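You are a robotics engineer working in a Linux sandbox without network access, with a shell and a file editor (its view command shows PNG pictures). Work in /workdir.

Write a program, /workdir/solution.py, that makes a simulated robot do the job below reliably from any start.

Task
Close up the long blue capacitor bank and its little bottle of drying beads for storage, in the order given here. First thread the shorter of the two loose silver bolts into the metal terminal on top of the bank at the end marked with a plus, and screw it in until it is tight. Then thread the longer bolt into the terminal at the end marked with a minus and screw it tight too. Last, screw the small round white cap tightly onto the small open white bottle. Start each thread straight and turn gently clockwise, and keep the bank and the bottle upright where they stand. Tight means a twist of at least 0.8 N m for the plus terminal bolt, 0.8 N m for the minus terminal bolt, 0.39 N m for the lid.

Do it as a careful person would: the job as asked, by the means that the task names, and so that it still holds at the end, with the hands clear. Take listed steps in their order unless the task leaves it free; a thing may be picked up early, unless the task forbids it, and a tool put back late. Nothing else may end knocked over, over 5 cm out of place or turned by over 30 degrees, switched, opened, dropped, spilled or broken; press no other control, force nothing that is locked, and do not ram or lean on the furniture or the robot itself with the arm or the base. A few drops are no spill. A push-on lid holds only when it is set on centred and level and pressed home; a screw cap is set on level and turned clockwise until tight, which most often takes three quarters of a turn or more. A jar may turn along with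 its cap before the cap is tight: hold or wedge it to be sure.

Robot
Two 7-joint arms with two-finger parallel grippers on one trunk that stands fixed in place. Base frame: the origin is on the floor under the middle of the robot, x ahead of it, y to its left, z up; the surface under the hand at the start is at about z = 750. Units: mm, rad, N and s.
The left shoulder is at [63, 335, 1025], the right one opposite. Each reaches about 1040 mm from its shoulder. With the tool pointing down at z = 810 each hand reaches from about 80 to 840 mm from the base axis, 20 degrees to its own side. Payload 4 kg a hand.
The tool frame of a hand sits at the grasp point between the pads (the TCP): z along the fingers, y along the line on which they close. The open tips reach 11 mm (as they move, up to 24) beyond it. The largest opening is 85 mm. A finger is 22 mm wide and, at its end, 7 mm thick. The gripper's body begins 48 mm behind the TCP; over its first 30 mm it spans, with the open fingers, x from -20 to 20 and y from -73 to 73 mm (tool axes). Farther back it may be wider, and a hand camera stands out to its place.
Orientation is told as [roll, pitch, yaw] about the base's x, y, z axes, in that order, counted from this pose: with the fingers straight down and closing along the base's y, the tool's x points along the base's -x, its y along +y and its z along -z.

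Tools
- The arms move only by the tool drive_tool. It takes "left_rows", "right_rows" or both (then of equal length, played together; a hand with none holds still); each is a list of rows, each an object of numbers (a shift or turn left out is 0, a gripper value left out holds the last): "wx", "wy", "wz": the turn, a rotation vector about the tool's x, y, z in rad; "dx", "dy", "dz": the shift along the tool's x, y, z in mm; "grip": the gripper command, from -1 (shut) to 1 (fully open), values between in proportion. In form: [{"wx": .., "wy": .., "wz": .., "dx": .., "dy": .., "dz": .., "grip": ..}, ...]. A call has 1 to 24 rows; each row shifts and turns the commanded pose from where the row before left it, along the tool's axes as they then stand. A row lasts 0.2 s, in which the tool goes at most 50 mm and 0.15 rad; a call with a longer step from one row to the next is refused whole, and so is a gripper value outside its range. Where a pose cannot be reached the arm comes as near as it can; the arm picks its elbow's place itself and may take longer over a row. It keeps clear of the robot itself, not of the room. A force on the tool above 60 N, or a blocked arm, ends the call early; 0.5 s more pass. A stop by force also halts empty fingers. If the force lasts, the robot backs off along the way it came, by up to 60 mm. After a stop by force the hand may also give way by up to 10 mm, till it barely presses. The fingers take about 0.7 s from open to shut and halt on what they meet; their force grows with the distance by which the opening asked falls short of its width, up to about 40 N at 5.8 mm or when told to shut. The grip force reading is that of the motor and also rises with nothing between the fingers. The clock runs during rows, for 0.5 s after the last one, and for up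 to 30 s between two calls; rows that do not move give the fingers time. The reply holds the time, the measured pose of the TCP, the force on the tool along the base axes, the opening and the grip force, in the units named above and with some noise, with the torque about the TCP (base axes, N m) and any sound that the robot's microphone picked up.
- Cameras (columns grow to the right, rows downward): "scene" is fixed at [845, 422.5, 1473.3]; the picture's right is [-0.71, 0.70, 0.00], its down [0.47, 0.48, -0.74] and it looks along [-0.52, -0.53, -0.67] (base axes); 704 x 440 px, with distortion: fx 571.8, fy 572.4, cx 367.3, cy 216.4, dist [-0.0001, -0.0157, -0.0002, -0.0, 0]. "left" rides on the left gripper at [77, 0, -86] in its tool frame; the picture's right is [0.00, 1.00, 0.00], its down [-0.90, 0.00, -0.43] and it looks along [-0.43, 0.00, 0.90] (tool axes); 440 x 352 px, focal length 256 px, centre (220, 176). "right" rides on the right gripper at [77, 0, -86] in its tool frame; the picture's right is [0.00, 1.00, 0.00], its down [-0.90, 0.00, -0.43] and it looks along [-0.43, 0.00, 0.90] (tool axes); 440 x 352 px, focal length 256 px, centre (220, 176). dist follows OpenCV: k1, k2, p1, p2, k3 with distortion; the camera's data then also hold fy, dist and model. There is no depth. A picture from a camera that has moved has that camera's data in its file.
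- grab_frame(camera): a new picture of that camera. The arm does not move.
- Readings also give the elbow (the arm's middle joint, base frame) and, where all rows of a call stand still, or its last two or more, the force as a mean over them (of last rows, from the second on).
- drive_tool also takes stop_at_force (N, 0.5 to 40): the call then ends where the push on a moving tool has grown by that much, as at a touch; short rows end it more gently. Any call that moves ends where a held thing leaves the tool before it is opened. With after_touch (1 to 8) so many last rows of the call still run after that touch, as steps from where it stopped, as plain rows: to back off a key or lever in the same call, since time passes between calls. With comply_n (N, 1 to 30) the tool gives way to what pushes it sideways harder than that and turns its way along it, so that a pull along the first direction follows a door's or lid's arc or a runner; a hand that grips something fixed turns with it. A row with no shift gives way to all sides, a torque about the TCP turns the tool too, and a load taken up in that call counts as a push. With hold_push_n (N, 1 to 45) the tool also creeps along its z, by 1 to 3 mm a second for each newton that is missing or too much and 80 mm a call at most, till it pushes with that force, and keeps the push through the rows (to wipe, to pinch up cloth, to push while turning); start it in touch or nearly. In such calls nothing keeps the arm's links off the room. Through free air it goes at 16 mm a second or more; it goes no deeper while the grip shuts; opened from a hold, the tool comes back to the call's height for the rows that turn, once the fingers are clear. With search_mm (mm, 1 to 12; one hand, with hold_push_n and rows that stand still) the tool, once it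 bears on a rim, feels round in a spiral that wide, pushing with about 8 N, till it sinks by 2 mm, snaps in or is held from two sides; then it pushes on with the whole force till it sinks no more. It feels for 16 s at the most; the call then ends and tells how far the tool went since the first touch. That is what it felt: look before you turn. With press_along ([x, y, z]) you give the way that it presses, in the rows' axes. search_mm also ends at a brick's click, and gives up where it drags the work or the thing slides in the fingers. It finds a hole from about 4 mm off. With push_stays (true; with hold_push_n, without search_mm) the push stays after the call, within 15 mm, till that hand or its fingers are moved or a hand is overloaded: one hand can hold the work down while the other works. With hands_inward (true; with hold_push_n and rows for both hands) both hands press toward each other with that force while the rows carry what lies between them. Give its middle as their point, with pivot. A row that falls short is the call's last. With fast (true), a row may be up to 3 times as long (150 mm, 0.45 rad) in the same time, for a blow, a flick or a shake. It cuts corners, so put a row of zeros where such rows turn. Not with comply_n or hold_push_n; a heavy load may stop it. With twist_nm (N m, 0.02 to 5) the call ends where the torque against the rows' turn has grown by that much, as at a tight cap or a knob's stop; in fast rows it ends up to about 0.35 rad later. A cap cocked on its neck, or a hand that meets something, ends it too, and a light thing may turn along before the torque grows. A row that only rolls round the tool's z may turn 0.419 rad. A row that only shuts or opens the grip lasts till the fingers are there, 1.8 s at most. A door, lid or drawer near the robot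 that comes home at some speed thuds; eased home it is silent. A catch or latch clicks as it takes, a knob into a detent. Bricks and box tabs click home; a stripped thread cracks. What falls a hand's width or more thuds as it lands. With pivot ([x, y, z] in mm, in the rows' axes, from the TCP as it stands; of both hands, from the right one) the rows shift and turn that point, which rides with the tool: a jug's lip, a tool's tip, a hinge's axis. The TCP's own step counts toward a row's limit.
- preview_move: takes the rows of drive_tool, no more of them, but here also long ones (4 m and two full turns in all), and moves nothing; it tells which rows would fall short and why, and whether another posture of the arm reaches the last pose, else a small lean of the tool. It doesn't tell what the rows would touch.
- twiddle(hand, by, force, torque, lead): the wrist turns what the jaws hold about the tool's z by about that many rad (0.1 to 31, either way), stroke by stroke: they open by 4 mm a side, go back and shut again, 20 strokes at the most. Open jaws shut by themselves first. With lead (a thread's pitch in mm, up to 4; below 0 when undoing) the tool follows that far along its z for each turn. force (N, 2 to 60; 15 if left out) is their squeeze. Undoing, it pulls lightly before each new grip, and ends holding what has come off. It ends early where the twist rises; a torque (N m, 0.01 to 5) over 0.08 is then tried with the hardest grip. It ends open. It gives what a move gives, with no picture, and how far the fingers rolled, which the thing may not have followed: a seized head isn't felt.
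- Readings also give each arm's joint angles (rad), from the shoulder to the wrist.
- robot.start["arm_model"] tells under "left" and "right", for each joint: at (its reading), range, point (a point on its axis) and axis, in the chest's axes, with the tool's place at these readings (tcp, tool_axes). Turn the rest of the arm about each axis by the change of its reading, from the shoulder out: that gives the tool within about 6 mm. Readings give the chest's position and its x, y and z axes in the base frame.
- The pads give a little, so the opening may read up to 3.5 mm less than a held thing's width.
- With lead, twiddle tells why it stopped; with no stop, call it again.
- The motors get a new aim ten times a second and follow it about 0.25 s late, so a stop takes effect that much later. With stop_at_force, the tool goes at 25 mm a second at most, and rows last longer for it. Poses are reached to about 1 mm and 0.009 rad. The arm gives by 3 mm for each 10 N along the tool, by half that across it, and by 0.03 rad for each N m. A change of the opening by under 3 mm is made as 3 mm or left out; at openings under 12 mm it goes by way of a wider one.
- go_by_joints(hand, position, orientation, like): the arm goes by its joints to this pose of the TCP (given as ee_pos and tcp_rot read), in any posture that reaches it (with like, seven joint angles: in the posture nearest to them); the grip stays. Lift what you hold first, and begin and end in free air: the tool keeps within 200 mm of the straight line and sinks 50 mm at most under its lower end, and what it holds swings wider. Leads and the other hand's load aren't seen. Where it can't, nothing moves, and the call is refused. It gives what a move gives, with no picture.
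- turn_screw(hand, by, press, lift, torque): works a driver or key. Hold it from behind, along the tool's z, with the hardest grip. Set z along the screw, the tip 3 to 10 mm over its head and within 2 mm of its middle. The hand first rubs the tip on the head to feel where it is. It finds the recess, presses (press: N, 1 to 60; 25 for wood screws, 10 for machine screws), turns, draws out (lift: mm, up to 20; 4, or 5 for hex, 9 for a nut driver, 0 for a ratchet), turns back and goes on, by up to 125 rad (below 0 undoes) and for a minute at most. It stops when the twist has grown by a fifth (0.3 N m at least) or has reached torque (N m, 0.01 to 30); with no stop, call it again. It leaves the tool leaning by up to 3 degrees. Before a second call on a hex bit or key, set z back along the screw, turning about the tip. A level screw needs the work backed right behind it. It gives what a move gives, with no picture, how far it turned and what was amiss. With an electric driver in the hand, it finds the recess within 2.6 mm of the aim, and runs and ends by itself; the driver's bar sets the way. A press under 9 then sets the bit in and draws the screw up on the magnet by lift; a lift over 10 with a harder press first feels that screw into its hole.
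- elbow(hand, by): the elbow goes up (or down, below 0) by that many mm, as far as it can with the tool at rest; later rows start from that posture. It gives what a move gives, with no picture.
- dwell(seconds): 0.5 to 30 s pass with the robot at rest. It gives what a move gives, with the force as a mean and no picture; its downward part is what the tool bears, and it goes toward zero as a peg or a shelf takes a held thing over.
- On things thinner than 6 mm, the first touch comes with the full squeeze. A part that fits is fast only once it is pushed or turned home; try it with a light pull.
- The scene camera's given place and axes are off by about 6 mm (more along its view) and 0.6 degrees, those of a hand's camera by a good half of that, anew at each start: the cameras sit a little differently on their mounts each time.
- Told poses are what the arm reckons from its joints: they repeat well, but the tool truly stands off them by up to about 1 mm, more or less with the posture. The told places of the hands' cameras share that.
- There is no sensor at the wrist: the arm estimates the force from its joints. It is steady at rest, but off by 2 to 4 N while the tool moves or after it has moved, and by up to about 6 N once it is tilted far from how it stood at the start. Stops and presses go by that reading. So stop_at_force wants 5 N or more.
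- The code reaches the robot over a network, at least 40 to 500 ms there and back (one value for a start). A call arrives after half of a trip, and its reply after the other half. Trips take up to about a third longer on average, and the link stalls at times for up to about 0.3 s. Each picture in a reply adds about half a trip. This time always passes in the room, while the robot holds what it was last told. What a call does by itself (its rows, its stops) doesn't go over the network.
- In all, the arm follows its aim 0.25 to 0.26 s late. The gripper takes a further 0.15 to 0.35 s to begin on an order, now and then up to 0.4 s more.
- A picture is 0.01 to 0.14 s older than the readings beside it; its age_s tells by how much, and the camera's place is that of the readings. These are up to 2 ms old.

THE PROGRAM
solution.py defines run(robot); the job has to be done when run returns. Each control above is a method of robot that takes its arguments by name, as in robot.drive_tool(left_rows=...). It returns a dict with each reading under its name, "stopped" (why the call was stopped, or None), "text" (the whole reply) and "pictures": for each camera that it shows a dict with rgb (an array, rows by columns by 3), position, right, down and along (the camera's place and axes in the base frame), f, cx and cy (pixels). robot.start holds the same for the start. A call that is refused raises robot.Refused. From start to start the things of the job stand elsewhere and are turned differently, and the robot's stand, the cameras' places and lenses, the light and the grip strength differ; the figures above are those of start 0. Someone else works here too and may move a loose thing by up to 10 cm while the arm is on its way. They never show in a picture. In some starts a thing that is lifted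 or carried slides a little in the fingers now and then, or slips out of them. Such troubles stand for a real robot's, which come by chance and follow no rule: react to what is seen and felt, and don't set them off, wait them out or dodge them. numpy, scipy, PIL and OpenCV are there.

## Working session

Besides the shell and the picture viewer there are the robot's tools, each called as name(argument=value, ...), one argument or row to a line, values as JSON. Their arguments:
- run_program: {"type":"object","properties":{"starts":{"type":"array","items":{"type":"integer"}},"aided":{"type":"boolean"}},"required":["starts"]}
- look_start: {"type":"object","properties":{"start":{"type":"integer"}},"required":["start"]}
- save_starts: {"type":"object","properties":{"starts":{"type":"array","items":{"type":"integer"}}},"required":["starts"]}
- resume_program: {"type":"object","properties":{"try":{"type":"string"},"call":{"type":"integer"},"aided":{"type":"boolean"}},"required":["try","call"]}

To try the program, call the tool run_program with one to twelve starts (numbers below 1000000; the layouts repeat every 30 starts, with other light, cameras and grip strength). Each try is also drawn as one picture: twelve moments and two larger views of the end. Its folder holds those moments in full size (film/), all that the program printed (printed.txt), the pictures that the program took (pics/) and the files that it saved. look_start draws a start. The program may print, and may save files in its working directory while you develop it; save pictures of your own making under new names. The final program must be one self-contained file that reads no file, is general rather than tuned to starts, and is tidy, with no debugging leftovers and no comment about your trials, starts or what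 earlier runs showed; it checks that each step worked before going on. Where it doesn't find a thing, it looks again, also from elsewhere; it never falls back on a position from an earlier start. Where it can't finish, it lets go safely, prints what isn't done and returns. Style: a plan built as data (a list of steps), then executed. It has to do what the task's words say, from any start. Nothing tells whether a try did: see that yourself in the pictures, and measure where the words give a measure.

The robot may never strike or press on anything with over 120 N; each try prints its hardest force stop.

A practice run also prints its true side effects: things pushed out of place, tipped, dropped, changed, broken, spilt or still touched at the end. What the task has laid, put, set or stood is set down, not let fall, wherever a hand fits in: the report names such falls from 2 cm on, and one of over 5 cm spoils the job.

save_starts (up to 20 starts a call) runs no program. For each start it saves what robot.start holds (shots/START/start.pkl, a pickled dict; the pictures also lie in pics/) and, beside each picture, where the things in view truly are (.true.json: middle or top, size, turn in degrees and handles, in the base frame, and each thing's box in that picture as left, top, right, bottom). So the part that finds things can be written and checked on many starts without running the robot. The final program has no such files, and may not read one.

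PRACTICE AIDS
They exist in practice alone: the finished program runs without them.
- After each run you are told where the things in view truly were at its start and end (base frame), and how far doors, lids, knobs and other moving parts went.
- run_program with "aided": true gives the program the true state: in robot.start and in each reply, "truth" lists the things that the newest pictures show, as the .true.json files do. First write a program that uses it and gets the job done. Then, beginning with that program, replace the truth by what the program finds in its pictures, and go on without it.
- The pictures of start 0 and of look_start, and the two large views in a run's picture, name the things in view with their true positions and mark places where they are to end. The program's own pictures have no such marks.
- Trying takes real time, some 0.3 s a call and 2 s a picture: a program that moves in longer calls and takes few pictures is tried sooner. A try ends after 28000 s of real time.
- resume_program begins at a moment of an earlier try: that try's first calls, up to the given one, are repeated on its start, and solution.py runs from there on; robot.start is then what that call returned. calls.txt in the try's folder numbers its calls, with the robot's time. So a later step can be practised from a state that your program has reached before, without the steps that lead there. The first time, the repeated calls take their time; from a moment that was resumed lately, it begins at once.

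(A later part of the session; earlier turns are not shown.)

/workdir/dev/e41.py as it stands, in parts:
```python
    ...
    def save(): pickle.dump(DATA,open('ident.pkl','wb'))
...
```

run_program(
  starts=[366,367,368,369,370,371,372,373,374,375,376,377],
)

```text
start 366: the program ran to its end; ended at 1792 s after 666 calls; force stops 0; side effects: none; picture: runs/089_start366/film.png
truly, at the start (base frame, mm): supercapacitor bank middle [590.0, -131.0, 821.0], turned -111.0 degrees; silica gel bottle middle [373.0, 249.0, 782.0], turned 65.0 degrees; minus terminal bolt middle [380.0, -20.0, 784.0], turned 90.0 degrees; lid middle [370.0, 120.0, 756.0], turned 90.0 degrees; plus terminal bolt middle [380.0, -180.0, 776.0], turned 90.0 degrees; minus terminal nut middle [380.0, -20.0, 765.0], turned to 90.0 degrees (shut 0.0, open 12470.0); plus terminal nut middle [380.0, -180.0, 765.0], turned to 90.0 degrees (shut 0.0, open 7862.0); minus terminal washer middle [380.0, -20.0, 758.0], slid to -0.2 (shut 0.0, open 43.0); plus terminal washer middle [380.0, -180.0, 758.0], slid to -0.2 (shut 0.0, open 27.0); insulating tape middle [620.0, 150.0, 759.0], turned 90.0 degrees
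truly, at the end (base frame, mm): supercapacitor bank middle [589.0, -131.0, 821.0], turned -111.0 degrees; silica gel bottle middle [372.0, 249.0, 782.0], turned 61.0 degrees; black box lid middle [626.0, -584.0, 813.0], turned 105.0 degrees; black storage box middle [626.0, -584.0, 789.0], turned 105.0 degrees; minus terminal bolt middle [529.0, -287.0, 919.0], turned 164.0 degrees; disc case lid middle [628.0, -590.0, 760.0], turned to -0.0 degrees (shut 0.0, open 175.0); clear disc case middle [628.0, -590.0, 754.0], turned 105.0 degrees; minus terminal nut middle [529.0, -287.0, 900.0], turned to 90.0 degrees (shut 0.0, open 12470.0); minus terminal washer middle [529.0, -287.0, 894.0], slid to -0.1 (shut 0.0, open 43.0); blank disc middle [713.0, -721.0, 811.0], turned -150.0 degrees; blank disc middle [713.0, -720.0, 809.0], turned 170.0 degrees; blank disc middle [713.0, -720.0, 807.0], turned 90.0 degrees; shrink-wrapped pack of blank discs middle [714.0, -721.0, 782.0], turned 90.0 degrees; offcut of white wire middle [694.0, -769.0, 778.0]; disc spindle middle [714.0, -721.0, 804.0], turned 90.0 degrees; lid middle [372.0, 249.0, 812.0], turned -154.0 degrees
truly, parts that move: minus terminal nut turns from 0 (shut) to 12470 (open) degrees: 90 at the start, 90 to 90 on the way, 90 at the end; plus terminal nut turns from 0 (shut) to 7862 (open) degrees: 90 at the start, 90 to 90 on the way, 90 at the end; minus terminal washer slides from 0 (shut) to 43 (open) mm: -0.2 at the start, -0.2 to 0 on the way, -0.1 at the end; plus terminal washer slides from 0 (shut) to 27 (open) mm: -0.2 at the start, -0.2 to 0 on the way, -0.1 at the end; disc case lid turns from 0 (shut) to 175 (open) degrees: -0 at the start, -0 to -0 on the way, -0 at the end; black probe-end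 clip lever turns from 0 (shut) to 38 (open) degrees: 3.1 at the start, 3.1 to 3.1 on the way, 3.1 at the end; multimeter hold button slides from 0 (shut) to 2 (open) mm: -0 at the start, -0 to -0 on the way, -0 at the end; red probe-end clip lever turns from 0 (shut) to 38 (open) degrees: 3.4 at the start, 3.4 to 3.4 on the way, 3.4 at the end
Both bolts and the cap are screwed on.

start 367: the program ran to its end; ended at 1773 s after 735 calls; force stops 0; side effects: none; picture: runs/089_start367/film.png
truly, at the start (base frame, mm): supercapacitor bank middle [513.0, -166.0, 821.0], turned -176.0 degrees; silica gel bottle middle [303.0, 324.0, 782.0], turned 156.0 degrees; plus terminal bolt middle [380.0, -230.0, 776.0], turned 90.0 degrees; minus terminal bolt middle [380.0, -70.0, 784.0], turned 90.0 degrees; plus terminal washer middle [380.0, -230.0, 758.0], slid to -0.2 (shut 0.0, open 27.0); minus terminal nut middle [380.0, -70.0, 765.0], turned to 90.0 degrees (shut 0.0, open 12470.0); minus terminal washer middle [380.0, -70.0, 758.0], slid to -0.2 (shut 0.0, open 43.0); lid middle [370.0, 70.0, 756.0], turned 90.0 degrees
truly, at the end (base frame, mm): supercapacitor bank middle [513.0, -167.0, 821.0], turned -178.0 degrees; silica gel bottle middle [302.0, 323.0, 782.0], turned 107.0 degrees; black box lid middle [626.0, -634.0, 813.0], turned 105.0 degrees; pen pot middle [595.0, 520.0, 799.0], turned 90.0 degrees; disc case lid middle [628.0, -640.0, 760.0], turned to -0.0 degrees (shut 0.0, open 175.0); clear disc case middle [628.0, -640.0, 754.0], turned 105.0 degrees; lid middle [302.0, 323.0, 812.0], turned 178.0 degrees; black test probe middle [728.0, -443.0, 756.0], turned 57.0 degrees; steel parts dish middle [650.0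, 295.0, 771.0], turned 90.0 degrees
truly, parts that move: plus terminal washer slides from 0 (shut) to 27 (open) mm: -0.2 at the start, -0.2 to 0 on the way, -0.1 at the end; minus terminal nut turns from 0 (shut) to 12470 (open) degrees: 90 at the start, 90 to 90 on the way, 90 at the end; minus terminal washer slides from 0 (shut) to 43 (open) mm: -0.2 at the start, -0.2 to 0 on the way, -0.1 at the end; disc case lid turns from 0 (shut) to 175 (open) degrees: -0 at the start, -0 to -0 on the way, -0 at the end; black probe-end clip lever turns from 0 (shut) to 38 (open) degrees: 3.1 at the start, 3.1 to 3.1 on the way, 3.1 at the end; multimeter range dial turns from 0 (shut) to 180 (open) degrees: 54 at the start, 54 to 54 on the way, 54 at the end; plus terminal nut turns from 0 (shut) to 7862 (open) degrees: 90 at the start, 90 to 90 on the way, 90 at the end; red probe-end clip lever turns from 0 (shut) to 38 (open) degrees: 3.4 at the start, 3.4 to 3.4 on the way, 3.4 at the end
Could not tighten the short bolt: the left hand missed the washer.
Both bolts and the cap are screwed on.

start 368: the program ran to its end; ended at 1582 s after 664 calls; force stops 0; side effects: none; picture: runs/089_start368/film.png
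truly, at the start (base frame, mm): supercapacitor bank middle [613.0, -96.0, 821.0], turned -76.0 degrees; silica gel bottle middle [513.0, 392.0, 782.0], turned 4.0 degrees; lid middle [420.0, 120.0, 756.0], turned 90.0 degrees; minus terminal bolt middle [430.0, -20.0, 784.0], turned 90.0 degrees; plus terminal bolt middle [430.0, -180.0, 776.0], turned 90.0 degrees; insulating tape middle [670.0, 150.0, 759.0], turned 90.0 degrees; minus terminal nut middle [430.0, -20.0, 765.0], turned to 90.0 degrees (shut 0.0, open 12470.0); minus terminal washer middle [430.0, -20.0, 758.0], slid to -0.2 (shut 0.0, open 43.0); plus terminal nut middle [430.0, -180.0, 765.0], turned to 90.0 degrees (shut 0.0, open 7862.0); steel parts dish middle [700.0, 345.0, 771.0], turned 90.0 degrees; plus terminal washer middle [430.0, -180.0, 758.0], slid to -0.2 (shut 0.0, open 27.0); nine-volt battery middle [768.0, 165.0, 774.0], turned 75.0 degrees; round battery middle [765.0, 241.0, 757.0], turned 78.0 degrees; nine-volt battery middle [780.0, 115.0, 774.0], turned 100.0 degrees
truly, at the end (base frame, mm): supercapacitor bank middle [613.0, -96.0, 821.0], turned -76.0 degrees; silica gel bottle middle [513.0, 392.0, 782.0], turned 2.0 degrees; black box lid middle [676.0, -584.0, 813.0], turned 105.0 degrees; lid middle [513.0, 392.0, 812.0], turned -126.0 degrees; pen pot middle [645.0, 570.0, 799.0], turned 90.0 degrees; black storage box middle [676.0, -584.0, 789.0], turned 105.0 degrees; disc case lid middle [678.0, -590.0, 760.0], turned to -0.0 degrees (shut 0.0, open 175.0); clear disc case middle [678.0, -590.0, 754.0], turned 105.0 degrees; minus terminal bolt middle [653.0, -258.0, 919.0], turned 149.0 degrees; minus terminal nut middle [653.0, -258.0, 900.0], turned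 to 90.0 degrees (shut 0.0, open 12470.0); minus terminal washer middle [653.0, -258.0, 894.0], slid to -0.1 (shut 0.0, open 43.0); steel parts dish middle [700.0, 345.0, 771.0], turned 90.0 degrees; yellow duster middle [802.0, 537.0, 751.0], its own corners [[905.0, 437.0, 751.0], [904.0, 634.0, 751.0], [705.0, 634.0, 751.0], [707.0, 437.0, 752.0]], 100% lying open
truly, parts that move: minus terminal nut turns from 0 (shut) to 12470 (open) degrees: 90 at the start, 90 to 90 on the way, 90 at the end; minus terminal washer slides from 0 (shut) to 43 (open) mm: -0.2 at the start, -0.2 to 0 on the way, -0.1 at the end; plus terminal nut turns from 0 (shut) to 7862 (open) degrees: 90 at the start, 90 to 90 on the way, 90 at the end; plus terminal washer slides from 0 (shut) to 27 (open) mm: -0.2 at the start, -0.2 to -0 on the way, -0.1 at the end; disc case lid turns from 0 (shut) to 175 (open) degrees: -0 at the start, -0 to -0 on the way, -0 at the end; minus spring washer slides from 0 (shut) to 44 (open) mm: 0.3 at the start, 0.3 to 0.3 on the way, 0.3 at the end; multimeter hold button slides from 0 (shut) to 2 (open) mm: -0 at the start, -0 to -0 on the way, -0 at the end; black probe-end clip lever turns from 0 (shut) to 38 (open) degrees: 3.1 at the start, 3.1 to 3.1 on the way, 3.1 at the end
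Both bolts and the cap are screwed on.

start 369: the program ran to its end; ended at 1610 s after 660 calls; force stops 0; side effects: none; picture: runs/089_start369/film.png
truly, at the start (base frame, mm): supercapacitor bank middle [515.0, -127.0, 821.0], turned 93.0 degrees; silica gel bottle middle [489.0, 160.0, 782.0], turned -80.0 degrees; lid middle [320.0, 120.0, 756.0], turned 90.0 degrees; minus terminal bolt middle [330.0, -20.0, 784.0], turned 90.0 degrees; insulating tape middle [570.0, 150.0, 759.0], turned 90.0 degrees; minus terminal nut middle [330.0, -20.0, 765.0], turned to 90.0 degrees (shut 0.0, open 12470.0); plus terminal bolt middle [330.0, -180.0, 776.0], turned 90.0 degrees; minus terminal washer middle [330.0, -20.0, 758.0], slid to -0.2 (shut 0.0, open 43.0); nine-volt battery middle [668.0, 165.0, 774.0], turned 75.0 degrees; plus terminal nut middle [330.0, -180.0, 765.0], turned to 90.0 degrees (shut 0.0, open 7862.0); nine-volt battery middle [680.0, 115.0, 774.0], turned 100.0 degrees; plus terminal washer middle [330.0, -180.0, 758.0], slid to -0.2 (shut 0.0, open 27.0); round battery middle [665.0, 240.0, 757.0], turned 78.0 degrees; steel parts dish middle [600.0, 345.0, 771.0], turned 90.0 degrees
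truly, at the end (base frame, mm): supercapacitor bank middle [515.0, -129.0, 821.0], turned 92.0 degrees; silica gel bottle middle [486.0, 161.0, 782.0], turned -95.0 degrees; black box lid middle [576.0, -584.0, 813.0], turned 105.0 degrees; black storage box middle [576.0, -584.0, 789.0], turned 105.0 degrees; disc case lid middle [578.0, -590.0, 760.0], turned to -0.0 degrees (shut 0.0, open 175.0); clear disc case middle [578.0, -590.0, 754.0], turned 105.0 degrees; plus terminal bolt middle [520.0, -288.0, 911.0], turned 169.0 degrees; plus terminal nut middle [520.0, -288.0, 900.0], turned to 90.0 degrees (shut 0.0, open 7862.0); plus terminal washer middle [520.0, -288.0, 894.0], slid to -0.1 (shut 0.0, open 27.0); steel parts dish middle [600.0, 345.0, 771.0], turned 90.0 degrees; red test probe middle [722.0, -453.0, 758.0], turned 89.0 degrees; black test probe middle [678.0, -393.0, 756.0], turned 57.0 degrees; black probe lead middle [722.0, -443.0, 754.0]
truly, parts that move: minus terminal nut turns from 0 (shut) to 12470 (open) degrees: 90 at the start, 90 to 90 on the way, 90 at the end; minus terminal washer slides from 0 (shut) to 43 (open) mm: -0.2 at the start, -0.2 to 0 on the way, -0.1 at the end; plus terminal nut turns from 0 (shut) to 7862 (open) degrees: 90 at the start, 90 to 90 on the way, 90 at the end; plus terminal washer slides from 0 (shut) to 27 (open) mm: -0.2 at the start, -0.2 to -0 on the way, -0.1 at the end; disc case lid turns from 0 (shut) to 175 (open) degrees: -0 at the start, -0 to -0 on the way, -0 at the end; power strip switch turns from -11 (shut) to 11 (open) degrees: -11 at the start, -11 to -11 on the way, -11 at the end; black probe-end clip lever turns from 0 (shut) to 38 (open) degrees: 3.1 at the start, 3.1 to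 3.1 on the way, 3.1 at the end; multimeter range dial turns from 0 (shut) to 180 (open) degrees: 54 at the start, 54 to 54 on the way, 54 at the end
Both bolts and the cap are screwed on.

start 370: the program ran to its end; ended at 1631 s after 668 calls; force stops 0; side effects: none; picture: runs/089_start370/film.png
truly, at the start (base frame, mm): supercapacitor bank middle [579.0, -163.0, 821.0], turned 116.0 degrees; silica gel bottle middle [457.0, 418.0, 782.0], turned 28.0 degrees; minus terminal bolt middle [430.0, -20.0, 784.0], turned 90.0 degrees; plus terminal bolt middle [430.0, -180.0, 776.0], turned 90.0 degrees; plus terminal nut middle [430.0, -180.0, 765.0], turned to 90.0 degrees (shut 0.0, open 7862.0); plus terminal washer middle [430.0, -180.0, 758.0], slid to -0.2 (shut 0.0, open 27.0); minus terminal nut middle [430.0, -20.0, 765.0], turned to 90.0 degrees (shut 0.0, open 12470.0); minus terminal washer middle [430.0, -20.0, 758.0], slid to -0.2 (shut 0.0, open 43.0); steel parts dish middle [700.0, 345.0, 771.0], turned 90.0 degrees; lid middle [420.0, 120.0, 756.0], turned 90.0 degrees; pen pot middle [645.0, 570.0, 799.0], turned 90.0 degrees; insulating tape middle [670.0, 150.0, 759.0], turned 90.0 degrees
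truly, at the end (base frame, mm): supercapacitor bank middle [577.0, -161.0, 821.0], turned 114.0 degrees; silica gel bottle middle [457.0, 419.0, 782.0], turned 28.0 degrees; lid middle [457.0, 419.0, 812.0], turned -138.0 degrees; black box lid middle [676.0, -584.0, 813.0], turned 105.0 degrees; black storage box middle [676.0, -584.0, 789.0], turned 105.0 degrees; plus terminal bolt middle [642.0, -306.0, 911.0], turned -141.0 degrees; disc case lid middle [678.0, -590.0, 760.0], turned to -0.0 degrees (shut 0.0, open 175.0); plus terminal nut middle [642.0, -306.0, 900.0], turned to 90.0 degrees (shut 0.0, open 7862.0); plus terminal washer middle [642.0, -306.0, 894.0], slid to -0.1 (shut 0.0, open 27.0); clear disc case middle [678.0, -590.0, 754.0], turned 105.0 degrees; blank disc middle [763.0, -721.0, 811.0], turned -150.0 degrees; blank disc middle [763.0, -720.0, 809.0], turned 170.0 degrees; blank disc middle [763.0, -720.0, 807.0], turned 90.0 degrees; shrink-wrapped pack of blank discs middle [764.0, -721.0, 782.0], turned 90.0 degrees; offcut of white wire middle [744.0, -769.0, 778.0]; disc spindle middle [764.0, -721.0, 804.0], turned 90.0 degrees
truly, parts that move: plus terminal nut turns from 0 (shut) to 7862 (open) degrees: 90 at the start, 90 to 90 on the way, 90 at the end; plus terminal washer slides from 0 (shut) to 27 (open) mm: -0.2 at the start, -0.2 to 0 on the way, -0.1 at the end; minus terminal nut turns from 0 (shut) to 12470 (open) degrees: 90 at the start, 90 to 90 on the way, 90 at the end; minus terminal washer slides from 0 (shut) to 43 (open) mm: -0.2 at the start, -0.2 to -0 on the way, -0.1 at the end; disc case lid turns from 0 (shut) to 175 (open) degrees: -0 at the start, -0 to -0 on the way, -0 at the end; black probe-end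 clip lever turns from 0 (shut) to 38 (open) degrees: 3.1 at the start, 3.1 to 3.1 on the way, 3.1 at the end; multimeter range dial turns from 0 (shut) to 180 (open) degrees: 54 at the start, 54 to 54 on the way, 54 at the end; minus spring washer slides from 0 (shut) to 44 (open) mm: 0.3 at the start, 0.3 to 0.3 on the way, 0.3 at the end
Both bolts and the cap are screwed on.

start 371: the program ran to its end; ended at 1607 s after 667 calls; force stops 0; side effects: none; picture: runs/089_start371/film.png
truly, at the start (base frame, mm): supercapacitor bank middle [606.0, -148.0, 821.0], turned 126.0 degrees; silica gel bottle middle [433.0, 247.0, 782.0], turned -162.0 degrees; lid middle [420.0, 120.0, 756.0], turned 90.0 degrees; minus terminal bolt middle [430.0, -20.0, 784.0], turned 90.0 degrees; minus terminal nut middle [430.0, -20.0, 765.0], turned to 90.0 degrees (shut 0.0, open 12470.0); minus terminal washer middle [430.0, -20.0, 758.0], slid to -0.2 (shut 0.0, open 43.0); plus terminal bolt middle [430.0, -180.0, 776.0], turned 90.0 degrees; plus terminal nut middle [430.0, -180.0, 765.0], turned to 90.0 degrees (shut 0.0, open 7862.0); plus terminal washer middle [430.0, -180.0, 758.0], slid to -0.2 (shut 0.0, open 27.0); insulating tape middle [670.0, 150.0, 759.0], turned 90.0 degrees
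truly, at the end (base frame, mm): supercapacitor bank middle [600.0, -147.0, 821.0], turned 125.0 degrees; silica gel bottle middle [434.0, 248.0, 782.0], turned -165.0 degrees; black box lid middle [676.0, -584.0, 813.0], turned 105.0 degrees; pen pot middle [645.0, 570.0, 799.0], turned 90.0 degrees; black storage box middle [676.0, -584.0, 789.0], turned 105.0 degrees; disc case lid middle [678.0, -590.0, 760.0], turned to -0.0 degrees (shut 0.0, open 175.0); clear disc case middle [678.0, -590.0, 754.0], turned 105.0 degrees; plus terminal bolt middle [689.0, -279.0, 911.0], turned -166.0 degrees; plus terminal nut middle [689.0, -279.0, 900.0], turned to 90.0 degrees (shut 0.0, open 7862.0); plus terminal washer middle [689.0, -279.0, 894.0], slid to -0.1 (shut 0.0, open 27.0); lid middle [434.0, 248.0, 812.0], turned -167.0 degrees; steel parts dish middle [700.0, 345.0, 771.0], turned 90.0 degrees; yellow duster middle [802.0, 537.0, 751.0], its own corners [[905.0, 437.0, 751.0], [904.0, 634.0, 751.0], [706.0, 634.0, 751.0], [707.0, 437.0, 752.0]], 100% lying open
truly, parts that move: minus terminal nut turns from 0 (shut) to 12470 (open) degrees: 90 at the start, 90 to 90 on the way, 90 at the end; minus terminal washer slides from 0 (shut) to 43 (open) mm: -0.2 at the start, -0.2 to -0 on the way, -0.1 at the end; plus terminal nut turns from 0 (shut) to 7862 (open) degrees: 90 at the start, 90 to 90 on the way, 90 at the end; plus terminal washer slides from 0 (shut) to 27 (open) mm: -0.2 at the start, -0.2 to 0 on the way, -0.1 at the end; disc case lid turns from 0 (shut) to 175 (open) degrees: -0 at the start, -0 to -0 on the way, -0 at the end; multimeter range dial turns from 0 (shut) to 180 (open) degrees: 54 at the start, 54 to 54 on the way, 54 at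 the end; minus spring washer slides from 0 (shut) to 44 (open) mm: 0.3 at the start, 0.3 to 0.3 on the way, 0.3 at the end; plus spring washer slides from 0 (shut) to 28 (open) mm: 0.3 at the start, 0.3 to 0.3 on the way, 0.3 at the end
The short bolt is as tight as both hands can turn it, but they felt only 0.78 N m.
Both bolts and the cap are screwed on.

start 372: the program ran to its end; ended at 1977 s after 790 calls; force stops 0; side effects: none; picture: runs/089_start372/film.png
truly, at the start (base frame, mm): supercapacitor bank middle [528.0, -23.0, 821.0], turned 122.0 degrees; silica gel bottle middle [464.0, 424.0, 782.0], turned 163.0 degrees; plus terminal bolt middle [330.0, -130.0, 776.0], turned 90.0 degrees; minus terminal bolt middle [330.0, 30.0, 784.0], turned 90.0 degrees; steel parts dish middle [600.0, 395.0, 771.0], turned 90.0 degrees; insulating tape middle [570.0, 200.0, 759.0], turned 90.0 degrees; lid middle [320.0, 170.0, 756.0], turned 90.0 degrees; plus terminal washer middle [330.0, -130.0, 758.0], slid to -0.2 (shut 0.0, open 27.0); minus terminal nut middle [330.0, 30.0, 765.0], turned to 90.0 degrees (shut 0.0, open 12470.0); minus terminal washer middle [330.0, 30.0, 758.0], slid to -0.2 (shut 0.0, open 43.0); round battery middle [665.0, 291.0, 757.0], turned 78.0 degrees; nine-volt battery middle [668.0, 215.0, 774.0], turned 75.0 degrees; round battery middle [700.0, 291.0, 757.0], turned 98.0 degrees; nine-volt battery middle [680.0, 165.0, 774.0], turned 100.0 degrees; pen pot middle [545.0, 620.0, 799.0], turned 90.0 degrees
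truly, at the end (base frame, mm): supercapacitor bank middle [527.0, -24.0, 821.0], turned 122.0 degrees; silica gel bottle middle [465.0, 424.0, 782.0], turned 162.0 degrees; black box lid middle [576.0, -534.0, 813.0], turned 105.0 degrees; pen pot middle [545.0, 620.0, 799.0], turned 90.0 degrees; lid middle [465.0, 424.0, 812.0], turned -108.0 degrees; black storage box middle [576.0, -534.0, 789.0], turned 105.0 degrees; disc case lid middle [578.0, -540.0, 760.0], turned to -0.0 degrees (shut 0.0, open 175.0); blank disc middle [664.0, -670.0, 811.0], turned -150.0 degrees; blank disc middle [664.0, -670.0, 809.0], turned 170.0 degrees; blank disc middle [664.0, -670.0, 807.0], turned 90.0 degrees; clear disc case middle [578.0, -540.0, 754.0], turned 105.0 degrees; shrink-wrapped pack of blank discs middle [664.0, -670.0, 782.0], turned 90.0 degrees; offcut of white wire middle [644.0, -718.0, 778.0]; disc spindle middle [664.0, -670.0, 804.0], turned 90.0 degrees; steel parts dish middle [600.0, 395.0, 771.0], turned 90.0 degrees; yellow duster middle [702.0, 587.0, 751.0], its own corners [[805.0, 487.0, 751.0], [804.0, 684.0, 751.0], [605.0, 684.0, 751.0], [607.0, 487.0, 752.0]], 100% lying open
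truly, parts that move: plus terminal washer slides from 0 (shut) to 27 (open) mm: -0.2 at the start, -0.2 to -0 on the way, -0.1 at the end; minus terminal nut turns from 0 (shut) to 12470 (open) degrees: 90 at the start, 90 to 90 on the way, 90 at the end; minus terminal washer slides from 0 (shut) to 43 (open) mm: -0.2 at the start, -0.2 to 3.7 on the way, 3.7 at the end; disc case lid turns from 0 (shut) to 175 (open) degrees: -0 at the start, -0 to -0 on the way, -0 at the end; plus terminal nut turns from 0 (shut) to 7862 (open) degrees: 90 at the start, 90 to 90 on the way, 90 at the end; black probe-end clip lever turns from 0 (shut) to 38 (open) degrees: 3.1 at the start, 3.1 to 3.1 on the way, 3.1 at the end; red probe-end clip lever turns from 0 (shut) to 38 (open) degrees: 3.4 at the start, 3.4 to 3.4 on the way, 3.4 at the end; multimeter range dial turns from 0 (shut) to 180 (open) degrees: 54 at the start, 54 to 54 on the way, 54 at the end
The short bolt is as tight as both hands can turn it, but they felt only 0.80 N m.
Could not thread the long bolt into the minus terminal: the left hand was stopped in row 4 (left hand): the held thing left the tool; the commanded pose is now the measured one.
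Both bolts and the cap are screwed on.

start 373: the program ran to its end; ended at 1532 s after 672 calls; force stops 0; side effects: none; picture: runs/089_start373/film.png
truly, at the start (base frame, mm): supercapacitor bank middle [501.0, -180.0, 821.0], turned -1.0 degrees; silica gel bottle middle [306.0, 13.0, 782.0], turned -57.0 degrees; plus terminal bolt middle [380.0, -280.0, 776.0], turned 90.0 degrees; insulating tape middle [620.0, 50.0, 759.0], turned 90.0 degrees; plus terminal nut middle [380.0, -280.0, 765.0], turned to 90.0 degrees (shut 0.0, open 7862.0); plus terminal washer middle [380.0, -280.0, 758.0], slid to -0.2 (shut 0.0, open 27.0); minus terminal bolt middle [380.0, -120.0, 784.0], turned 90.0 degrees; nine-volt battery middle [718.0, 65.0, 774.0], turned 75.0 degrees; nine-volt battery middle [730.0, 15.0, 774.0], turned 100.0 degrees; lid middle [370.0, 20.0, 756.0], turned 90.0 degrees; minus terminal nut middle [380.0, -120.0, 765.0], turned to 90.0 degrees (shut 0.0, open 12470.0); round battery middle [715.0, 141.0, 757.0], turned 78.0 degrees; minus terminal washer middle [380.0, -120.0, 758.0], slid to -0.2 (shut 0.0, open 43.0); steel parts dish middle [650.0, 245.0, 771.0], turned 90.0 degrees; round battery middle [750.0, 141.0, 757.0], turned 98.0 degrees
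truly, at the end (base frame, mm): supercapacitor bank middle [499.0, -180.0, 821.0], turned -2.0 degrees; silica gel bottle middle [306.0, 16.0, 782.0], turned -48.0 degrees; black box lid middle [626.0, -684.0, 813.0], turned 105.0 degrees; pen pot middle [595.0, 470.0, 799.0], turned 90.0 degrees; black storage box middle [626.0, -684.0, 789.0], turned 105.0 degrees; disc case lid middle [628.0, -690.0, 760.0], turned to -0.0 degrees (shut 0.0, open 175.0); clear disc case middle [628.0, -690.0, 754.0], turned 105.0 degrees; yellow duster middle [752.0, 437.0, 751.0], its own corners [[855.0, 337.0, 751.0], [854.0, 534.0, 751.0], [656.0, 534.0, 751.0], [657.0, 337.0, 752.0]], 100% lying open
truly, parts that move: plus terminal nut turns from 0 (shut) to 7862 (open) degrees: 90 at the start, 90 to 90 on the way, 90 at the end; plus terminal washer slides from 0 (shut) to 27 (open) mm: -0.2 at the start, -0.2 to 0 on the way, -0.1 at the end; minus terminal nut turns from 0 (shut) to 12470 (open) degrees: 90 at the start, 90 to 90 on the way, 90 at the end; minus terminal washer slides from 0 (shut) to 43 (open) mm: -0.2 at the start, -0.2 to -0 on the way, -0.1 at the end; disc case lid turns from 0 (shut) to 175 (open) degrees: -0 at the start, -0 to -0 on the way, -0 at the end; red probe-end clip lever turns from 0 (shut) to 38 (open) degrees: 3.4 at the start, 3.4 to 3.4 on the way, 3.4 at the end; black probe-end clip lever turns from 0 (shut) to 38 (open) degrees: 3.1 at the start, 3.1 to 3.1 on the way, 3.1 at the end; multimeter range dial turns from 0 (shut) to 180 (open) degrees: 54 at the start, 54 to 54 on the way, 54 at the end
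Both bolts and the cap are screwed on.

start 374: the program ran to its end; ended at 1389 s after 607 calls; force stops 0; side effects: none; picture: runs/089_start374/film.png
truly, at the start (base frame, mm): supercapacitor bank middle [452.0, -165.0, 821.0], turned -110.0 degrees; silica gel bottle middle [396.0, 302.0, 782.0], turned 104.0 degrees; minus terminal bolt middle [330.0, -70.0, 784.0], turned 90.0 degrees; lid middle [320.0, 70.0, 756.0], turned 90.0 degrees; plus terminal bolt middle [330.0, -230.0, 776.0], turned 90.0 degrees; minus terminal nut middle [330.0, -70.0, 765.0], turned to 90.0 degrees (shut 0.0, open 12470.0); insulating tape middle [570.0, 100.0, 759.0], turned 90.0 degrees; minus terminal washer middle [330.0, -70.0, 758.0], slid to -0.2 (shut 0.0, open 43.0); steel parts dish middle [600.0, 295.0, 771.0], turned 90.0 degrees; plus terminal washer middle [330.0, -230.0, 758.0], slid to -0.2 (shut 0.0, open 27.0); nine-volt battery middle [668.0, 115.0, 774.0], turned 75.0 degrees; round battery middle [665.0, 190.0, 757.0], turned 78.0 degrees
truly, at the end (base frame, mm): supercapacitor bank middle [451.0, -165.0, 821.0], turned -110.0 degrees; silica gel bottle middle [396.0, 301.0, 782.0], turned 104.0 degrees; black box lid middle [576.0, -634.0, 813.0], turned 105.0 degrees; black storage box middle [576.0, -634.0, 789.0], turned 105.0 degrees; minus terminal bolt middle [393.0, -322.0, 919.0], turned 149.0 degrees; minus terminal nut middle [393.0, -322.0, 900.0], turned to 90.0 degrees (shut 0.0, open 12470.0); disc case lid middle [578.0, -640.0, 760.0], turned to -0.0 degrees (shut 0.0, open 175.0); minus terminal washer middle [393.0, -322.0, 894.0], slid to -0.1 (shut 0.0, open 43.0); clear disc case middle [578.0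, -640.0, 754.0], turned 105.0 degrees; blank disc middle [663.0, -771.0, 811.0], turned -150.0 degrees; blank disc middle [663.0, -770.0, 809.0], turned 170.0 degrees; blank disc middle [663.0, -770.0, 807.0], turned 90.0 degrees; shrink-wrapped pack of blank discs middle [664.0, -771.0, 782.0], turned 90.0 degrees; lid middle [396.0, 301.0, 812.0], turned -134.0 degrees; black test probe middle [678.0, -443.0, 756.0], turned 57.0 degrees; red test probe middle [722.0, -503.0, 758.0], turned 89.0 degrees
truly, parts that move: minus terminal nut turns from 0 (shut) to 12470 (open) degrees: 90 at the start, 90 to 90 on the way, 90 at the end; minus terminal washer slides from 0 (shut) to 43 (open) mm: -0.2 at the start, -0.2 to -0 on the way, -0.1 at the end; plus terminal washer slides from 0 (shut) to 27 (open) mm: -0.2 at the start, -0.2 to -0 on the way, -0.1 at the end; disc case lid turns from 0 (shut) to 175 (open) degrees: -0 at the start, -0 to -0 on the way, -0 at the end; plus terminal nut turns from 0 (shut) to 7862 (open) degrees: 90 at the start, 90 to 90 on the way, 90 at the end; black probe-end clip lever turns from 0 (shut) to 38 (open) degrees: 3.1 at the start, 3.1 to 3.1 on the way, 3.1 at the end; multimeter range dial turns from 0 (shut) to 180 (open) degrees: 54 at the start, 54 to 54 on the way, 54 at the end; red probe-end clip lever turns from 0 (shut) to 38 (open) degrees: 3.4 at the start, 3.4 to 3.4 on the way, 3.4 at the end
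Both bolts and the cap are screwed on.

start 375: the program ran to its end; ended at 1396 s after 616 calls; force stops 0; side effects: none; picture: runs/089_start375/film.png
truly, at the start (base frame, mm): supercapacitor bank middle [558.0, -123.0, 821.0], turned -72.0 degrees; silica gel bottle middle [338.0, 441.0, 782.0], turned -24.0 degrees; plus terminal bolt middle [330.0, -180.0, 776.0], turned 90.0 degrees; minus terminal bolt middle [330.0, -20.0, 784.0], turned 90.0 degrees; plus terminal nut middle [330.0, -180.0, 765.0], turned to 90.0 degrees (shut 0.0, open 7862.0); plus terminal washer middle [330.0, -180.0, 758.0], slid to -0.2 (shut 0.0, open 27.0); minus terminal nut middle [330.0, -20.0, 765.0], turned to 90.0 degrees (shut 0.0, open 12470.0); minus terminal washer middle [330.0, -20.0, 758.0], slid to -0.2 (shut 0.0, open 43.0); lid middle [320.0, 120.0, 756.0], turned 90.0 degrees; insulating tape middle [570.0, 150.0, 759.0], turned 90.0 degrees; multimeter middle [739.0, -235.0, 766.0], turned 83.0 degrees; multimeter range dial middle [756.0, -237.0, 784.0], turned to 54.0 degrees (shut 0.0, open 180.0)
truly, at the end (base frame, mm): supercapacitor bank middle [558.0, -123.0, 821.0], turned -72.0 degrees; silica gel bottle middle [337.0, 441.0, 782.0], turned -20.0 degrees; black box lid middle [576.0, -584.0, 813.0], turned 105.0 degrees; pen pot middle [545.0, 570.0, 799.0], turned 90.0 degrees; black storage box middle [576.0, -584.0, 789.0], turned 105.0 degrees; disc case lid middle [578.0, -590.0, 760.0], turned to -0.0 degrees (shut 0.0, open 175.0); lid middle [337.0, 441.0, 812.0], turned -104.0 degrees; clear disc case middle [578.0, -590.0, 754.0], turned 105.0 degrees; blank disc middle [663.0, -721.0, 811.0], turned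 -150.0 degrees; minus terminal bolt middle [609.0, -283.0, 919.0], turned 146.0 degrees; shrink-wrapped pack of blank discs middle [664.0, -721.0, 782.0], turned 90.0 degrees; minus terminal nut middle [609.0, -283.0, 900.0], turned to 90.0 degrees (shut 0.0, open 12470.0); minus terminal washer middle [609.0, -283.0, 894.0], slid to -0.1 (shut 0.0, open 43.0); disc spindle middle [664.0, -721.0, 804.0], turned 90.0 degrees; yellow duster middle [702.0, 537.0, 751.0], its own corners [[805.0, 437.0, 751.0], [804.0, 634.0, 751.0], [606.0, 634.0, 751.0], [607.0, 437.0, 752.0]], 100% lying open; steel parts dish middle [600.0, 345.0, 771.0], turned 90.0 degrees
truly, parts that move: plus terminal nut turns from 0 (shut) to 7862 (open) degrees: 90 at the start, 90 to 90 on the way, 90 at the end; plus terminal washer slides from 0 (shut) to 27 (open) mm: -0.2 at the start, -0.2 to 0 on the way, -0.1 at the end; minus terminal nut turns from 0 (shut) to 12470 (open) degrees: 90 at the start, 90 to 90 on the way, 90 at the end; minus terminal washer slides from 0 (shut) to 43 (open) mm: -0.2 at the start, -0.2 to -0 on the way, -0.1 at the end; multimeter range dial turns from 0 (shut) to 180 (open) degrees: 54 at the start, 54 to 54 on the way, 54 at the end; disc case lid turns from 0 (shut) to 175 (open) degrees: -0 at the start, -0 to -0 on the way, -0 at the end; red probe-end clip lever turns from 0 (shut) to 38 (open) degrees: 3.4 at the start, 3.4 to 3.4 on the way, 3.4 at the end; black probe-end clip lever turns from 0 (shut) to 38 (open) degrees: 3.1 at the start, 3.1 to 3.1 on the way, 3.1 at the end
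Both bolts and the cap are screwed on.

start 376: the program ran to its end; ended at 1424 s after 596 calls; force stops 0; side effects: none; picture: runs/089_start376/film.png
truly, at the start (base frame, mm): supercapacitor bank middle [589.0, -72.0, 821.0], turned -87.0 degrees; silica gel bottle middle [461.0, 497.0, 782.0], turned -72.0 degrees; black box lid middle [626.0, -534.0, 813.0], turned 105.0 degrees; black storage box middle [626.0, -534.0, 789.0], turned 105.0 degrees; disc case lid middle [628.0, -540.0, 760.0], turned to -0.0 degrees (shut 0.0, open 175.0); clear disc case middle [628.0, -540.0, 754.0], turned 105.0 degrees; blank disc middle [714.0, -670.0, 811.0], turned -150.0 degrees; blank disc middle [714.0, -670.0, 809.0], turned 170.0 degrees; blank disc middle [714.0, -670.0, 807.0], turned 90.0 degrees; steel parts dish middle [650.0, 395.0, 771.0], turned 90.0 degrees; pen pot middle [595.0, 620.0, 799.0], turned 90.0 degrees; shrink-wrapped pack of blank discs middle [714.0, -670.0, 782.0], turned 90.0 degrees; offcut of white wire middle [694.0, -718.0, 778.0]; disc spindle middle [714.0, -670.0, 804.0], turned 90.0 degrees; insulating tape middle [620.0, 200.0, 759.0], turned 90.0 degrees; round battery middle [715.0, 291.0, 757.0], turned 78.0 degrees
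truly, at the end (base frame, mm): supercapacitor bank middle [589.0, -72.0, 821.0], turned -87.0 degrees; silica gel bottle middle [460.0, 496.0, 782.0], turned -67.0 degrees; lid middle [460.0, 496.0, 812.0], turned -116.0 degrees; black box lid middle [626.0, -534.0, 813.0], turned 105.0 degrees; pen pot middle [595.0, 620.0, 799.0], turned 90.0 degrees; black storage box middle [626.0, -534.0, 789.0], turned 105.0 degrees; disc case lid middle [628.0, -540.0, 760.0], turned to -0.0 degrees (shut 0.0, open 175.0); clear disc case middle [628.0, -540.0, 754.0], turned 105.0 degrees; blank disc middle [714.0, -670.0, 811.0], turned -150.0 degrees; shrink-wrapped pack of blank discs middle [714.0, -670.0, 782.0], turned 90.0 degrees; disc spindle middle [714.0, -670.0, 804.0], turned 90.0 degrees; minus terminal bolt middle [596.0, -239.0, 919.0], turned 150.0 degrees; steel parts dish middle [650.0, 395.0, 771.0], turned 90.0 degrees; minus terminal nut middle [596.0, -239.0, 900.0], turned to 90.0 degrees (shut 0.0, open 12470.0); minus terminal washer middle [596.0, -239.0, 894.0], slid to -0.1 (shut 0.0, open 43.0); yellow duster middle [752.0, 587.0, 751.0], its own corners [[855.0, 487.0, 751.0], [854.0, 684.0, 751.0], [655.0, 684.0, 751.0], [657.0, 487.0, 752.0]], 100% lying open
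truly, parts that move: disc case lid turns from 0 (shut) to 175 (open) degrees: -0 at the start, -0 to -0 on the way, -0 at the end; minus terminal nut turns from 0 (shut) to 12470 (open) degrees: 90 at the start, 90 to 90 on the way, 90 at the end; minus terminal washer slides from 0 (shut) to 43 (open) mm: -0.2 at the start, -0.2 to 0 on the way, -0.1 at the end; plus terminal nut turns from 0 (shut) to 7862 (open) degrees: 90 at the start, 90 to 90 on the way, 90 at the end; plus terminal washer slides from 0 (shut) to 27 (open) mm: -0.2 at the start, -0.2 to 0 on the way, -0.1 at the end; black probe-end clip lever turns from 0 (shut) to 38 (open) degrees: 3.1 at the start, 3.1 to 3.1 on the way, 3.1 at the end; red probe-end clip lever turns from 0 (shut) to 38 (open) degrees: 3.4 at the start, 3.4 to 3.4 on the way, 3.4 at the end; multimeter range dial turns from 0 (shut) to 180 (open) degrees: 54 at the start, 54 to 54 on the way, 54 at the end
Both bolts and the cap are screwed on.

start 377: the program ran to its end; ended at 1557 s after 645 calls; force stops 0; side effects: none; picture: runs/089_start377/film.png
truly, at the start (base frame, mm): supercapacitor bank middle [613.0, -190.0, 821.0], turned -75.0 degrees; silica gel bottle middle [381.0, 154.0, 782.0], turned 47.0 degrees; lid middle [420.0, 70.0, 756.0], turned 90.0 degrees; plus terminal bolt middle [430.0, -230.0, 776.0], turned 90.0 degrees; plus terminal nut middle [430.0, -230.0, 765.0], turned to 90.0 degrees (shut 0.0, open 7862.0); minus terminal bolt middle [430.0, -70.0, 784.0], turned 90.0 degrees; plus terminal washer middle [430.0, -230.0, 758.0], slid to -0.2 (shut 0.0, open 27.0); minus terminal nut middle [430.0, -70.0, 765.0], turned to 90.0 degrees (shut 0.0, open 12470.0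); minus terminal washer middle [430.0, -70.0, 758.0], slid to -0.2 (shut 0.0, open 43.0); insulating tape middle [670.0, 100.0, 759.0], turned 90.0 degrees; steel parts dish middle [700.0, 295.0, 771.0], turned 90.0 degrees
truly, at the end (base frame, mm): supercapacitor bank middle [613.0, -190.0, 821.0], turned -75.0 degrees; silica gel bottle middle [381.0, 152.0, 782.0], turned 41.0 degrees; black box lid middle [676.0, -634.0, 813.0], turned 105.0 degrees; minus terminal bolt middle [657.0, -351.0, 919.0], turned 136.0 degrees; minus terminal nut middle [657.0, -351.0, 900.0], turned to 90.0 degrees (shut 0.0, open 12470.0); minus spring washer middle [657.0, -351.0, 896.0], slid to 0.3 (shut 0.0, open 44.0); minus terminal washer middle [657.0, -351.0, 894.0], slid to -0.1 (shut 0.0, open 43.0); black storage box middle [676.0, -634.0, 789.0], turned 105.0 degrees; disc case lid middle [678.0, -640.0, 760.0], turned to -0.0 degrees (shut 0.0, open 175.0); clear disc case middle [678.0, -640.0, 754.0], turned 105.0 degrees; black test probe middle [778.0, -443.0, 756.0], turned 57.0 degrees
truly, parts that move: plus terminal nut turns from 0 (shut) to 7862 (open) degrees: 90 at the start, 90 to 90 on the way, 90 at the end; plus terminal washer slides from 0 (shut) to 27 (open) mm: -0.2 at the start, -0.2 to -0 on the way, -0.1 at the end; minus terminal nut turns from 0 (shut) to 12470 (open) degrees: 90 at the start, 90 to 90 on the way, 90 at the end; minus terminal washer slides from 0 (shut) to 43 (open) mm: -0.2 at the start, -0.2 to -0 on the way, -0.1 at the end; disc case lid turns from 0 (shut) to 175 (open) degrees: -0 at the start, -0 to -0 on the way, -0 at the end; minus spring washer slides from 0 (shut) to 44 (open) mm: 0.3 at the start, 0.3 to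 0.3 on the way, 0.3 at the end; multimeter range dial turns from 0 (shut) to 180 (open) degrees: 54 at the start, 54 to 54 on the way, 54 at the end; multimeter hold button slides from 0 (shut) to 2 (open) mm: -0 at the start, -0 to -0 on the way, -0 at the end
Both bolts and the cap are screwed on.
```

```bash
cd /workdir/dev && for f in $(ls e*.py | sort -V); do echo "$f: $(grep -o -E 'twiddle|turn_screw|fast=True|hold_push_n=[0-9a-z]+|comply_n|wrench|spanner|plier' $f | sort -u | tr '\n' ' ') $(grep -m1 '"""' $f | cut -c1-130)"; done | awk 'NF>1' | cut -c1-200; ls *.md *.txt 2>/dev/null
```

```text
e3.py: hold_push_n=8 twiddle  
e4.py: twiddle  
e7.py: twiddle  
e8.py: hold_push_n=45  
e11.py: twiddle  
e22.py: hold_push_n=6  
e30.py: hold_push_n=6  
e43.py: hold_push_n=6  
e44.py:      """kick practice: tilt the bolt on purpose by dragging its tip, then let start_bolt cope"""
e48.py:      """practice: lay the bolt down on purpose, by opening the slanted hand just over the table"""
e62.py: fast=True hold_push_n=press  
e67.py: hold_push_n=press  
e71.py:      """practice: lay a bolt down on purpose, by opening the slanted hand just over the table, and stand it up again"""
e72.py:      """practice: go on from a fallen bolt; the first map of the bare table is made up"""
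```

```bash
cd /workdir && python - <<'E'
from PIL import Image, ImageDraw
S=list(range(366,378))
W=Image.new('RGB',(4*480,3*300))
for k,s in enumerate(S):
    im=Image.open(f'runs/089_start{s}/film.png').convert('RGB').crop((0,600,640,1000)).resize((480,300),Image.LANCZOS); ImageDraw.Draw(im).text((5,5),str(s),fill=(255,255,255))
    W.paste(im,(k%4*480,k//4*300))
W.save('/tmp/ends.png')
E
```

```text
(no output)
```

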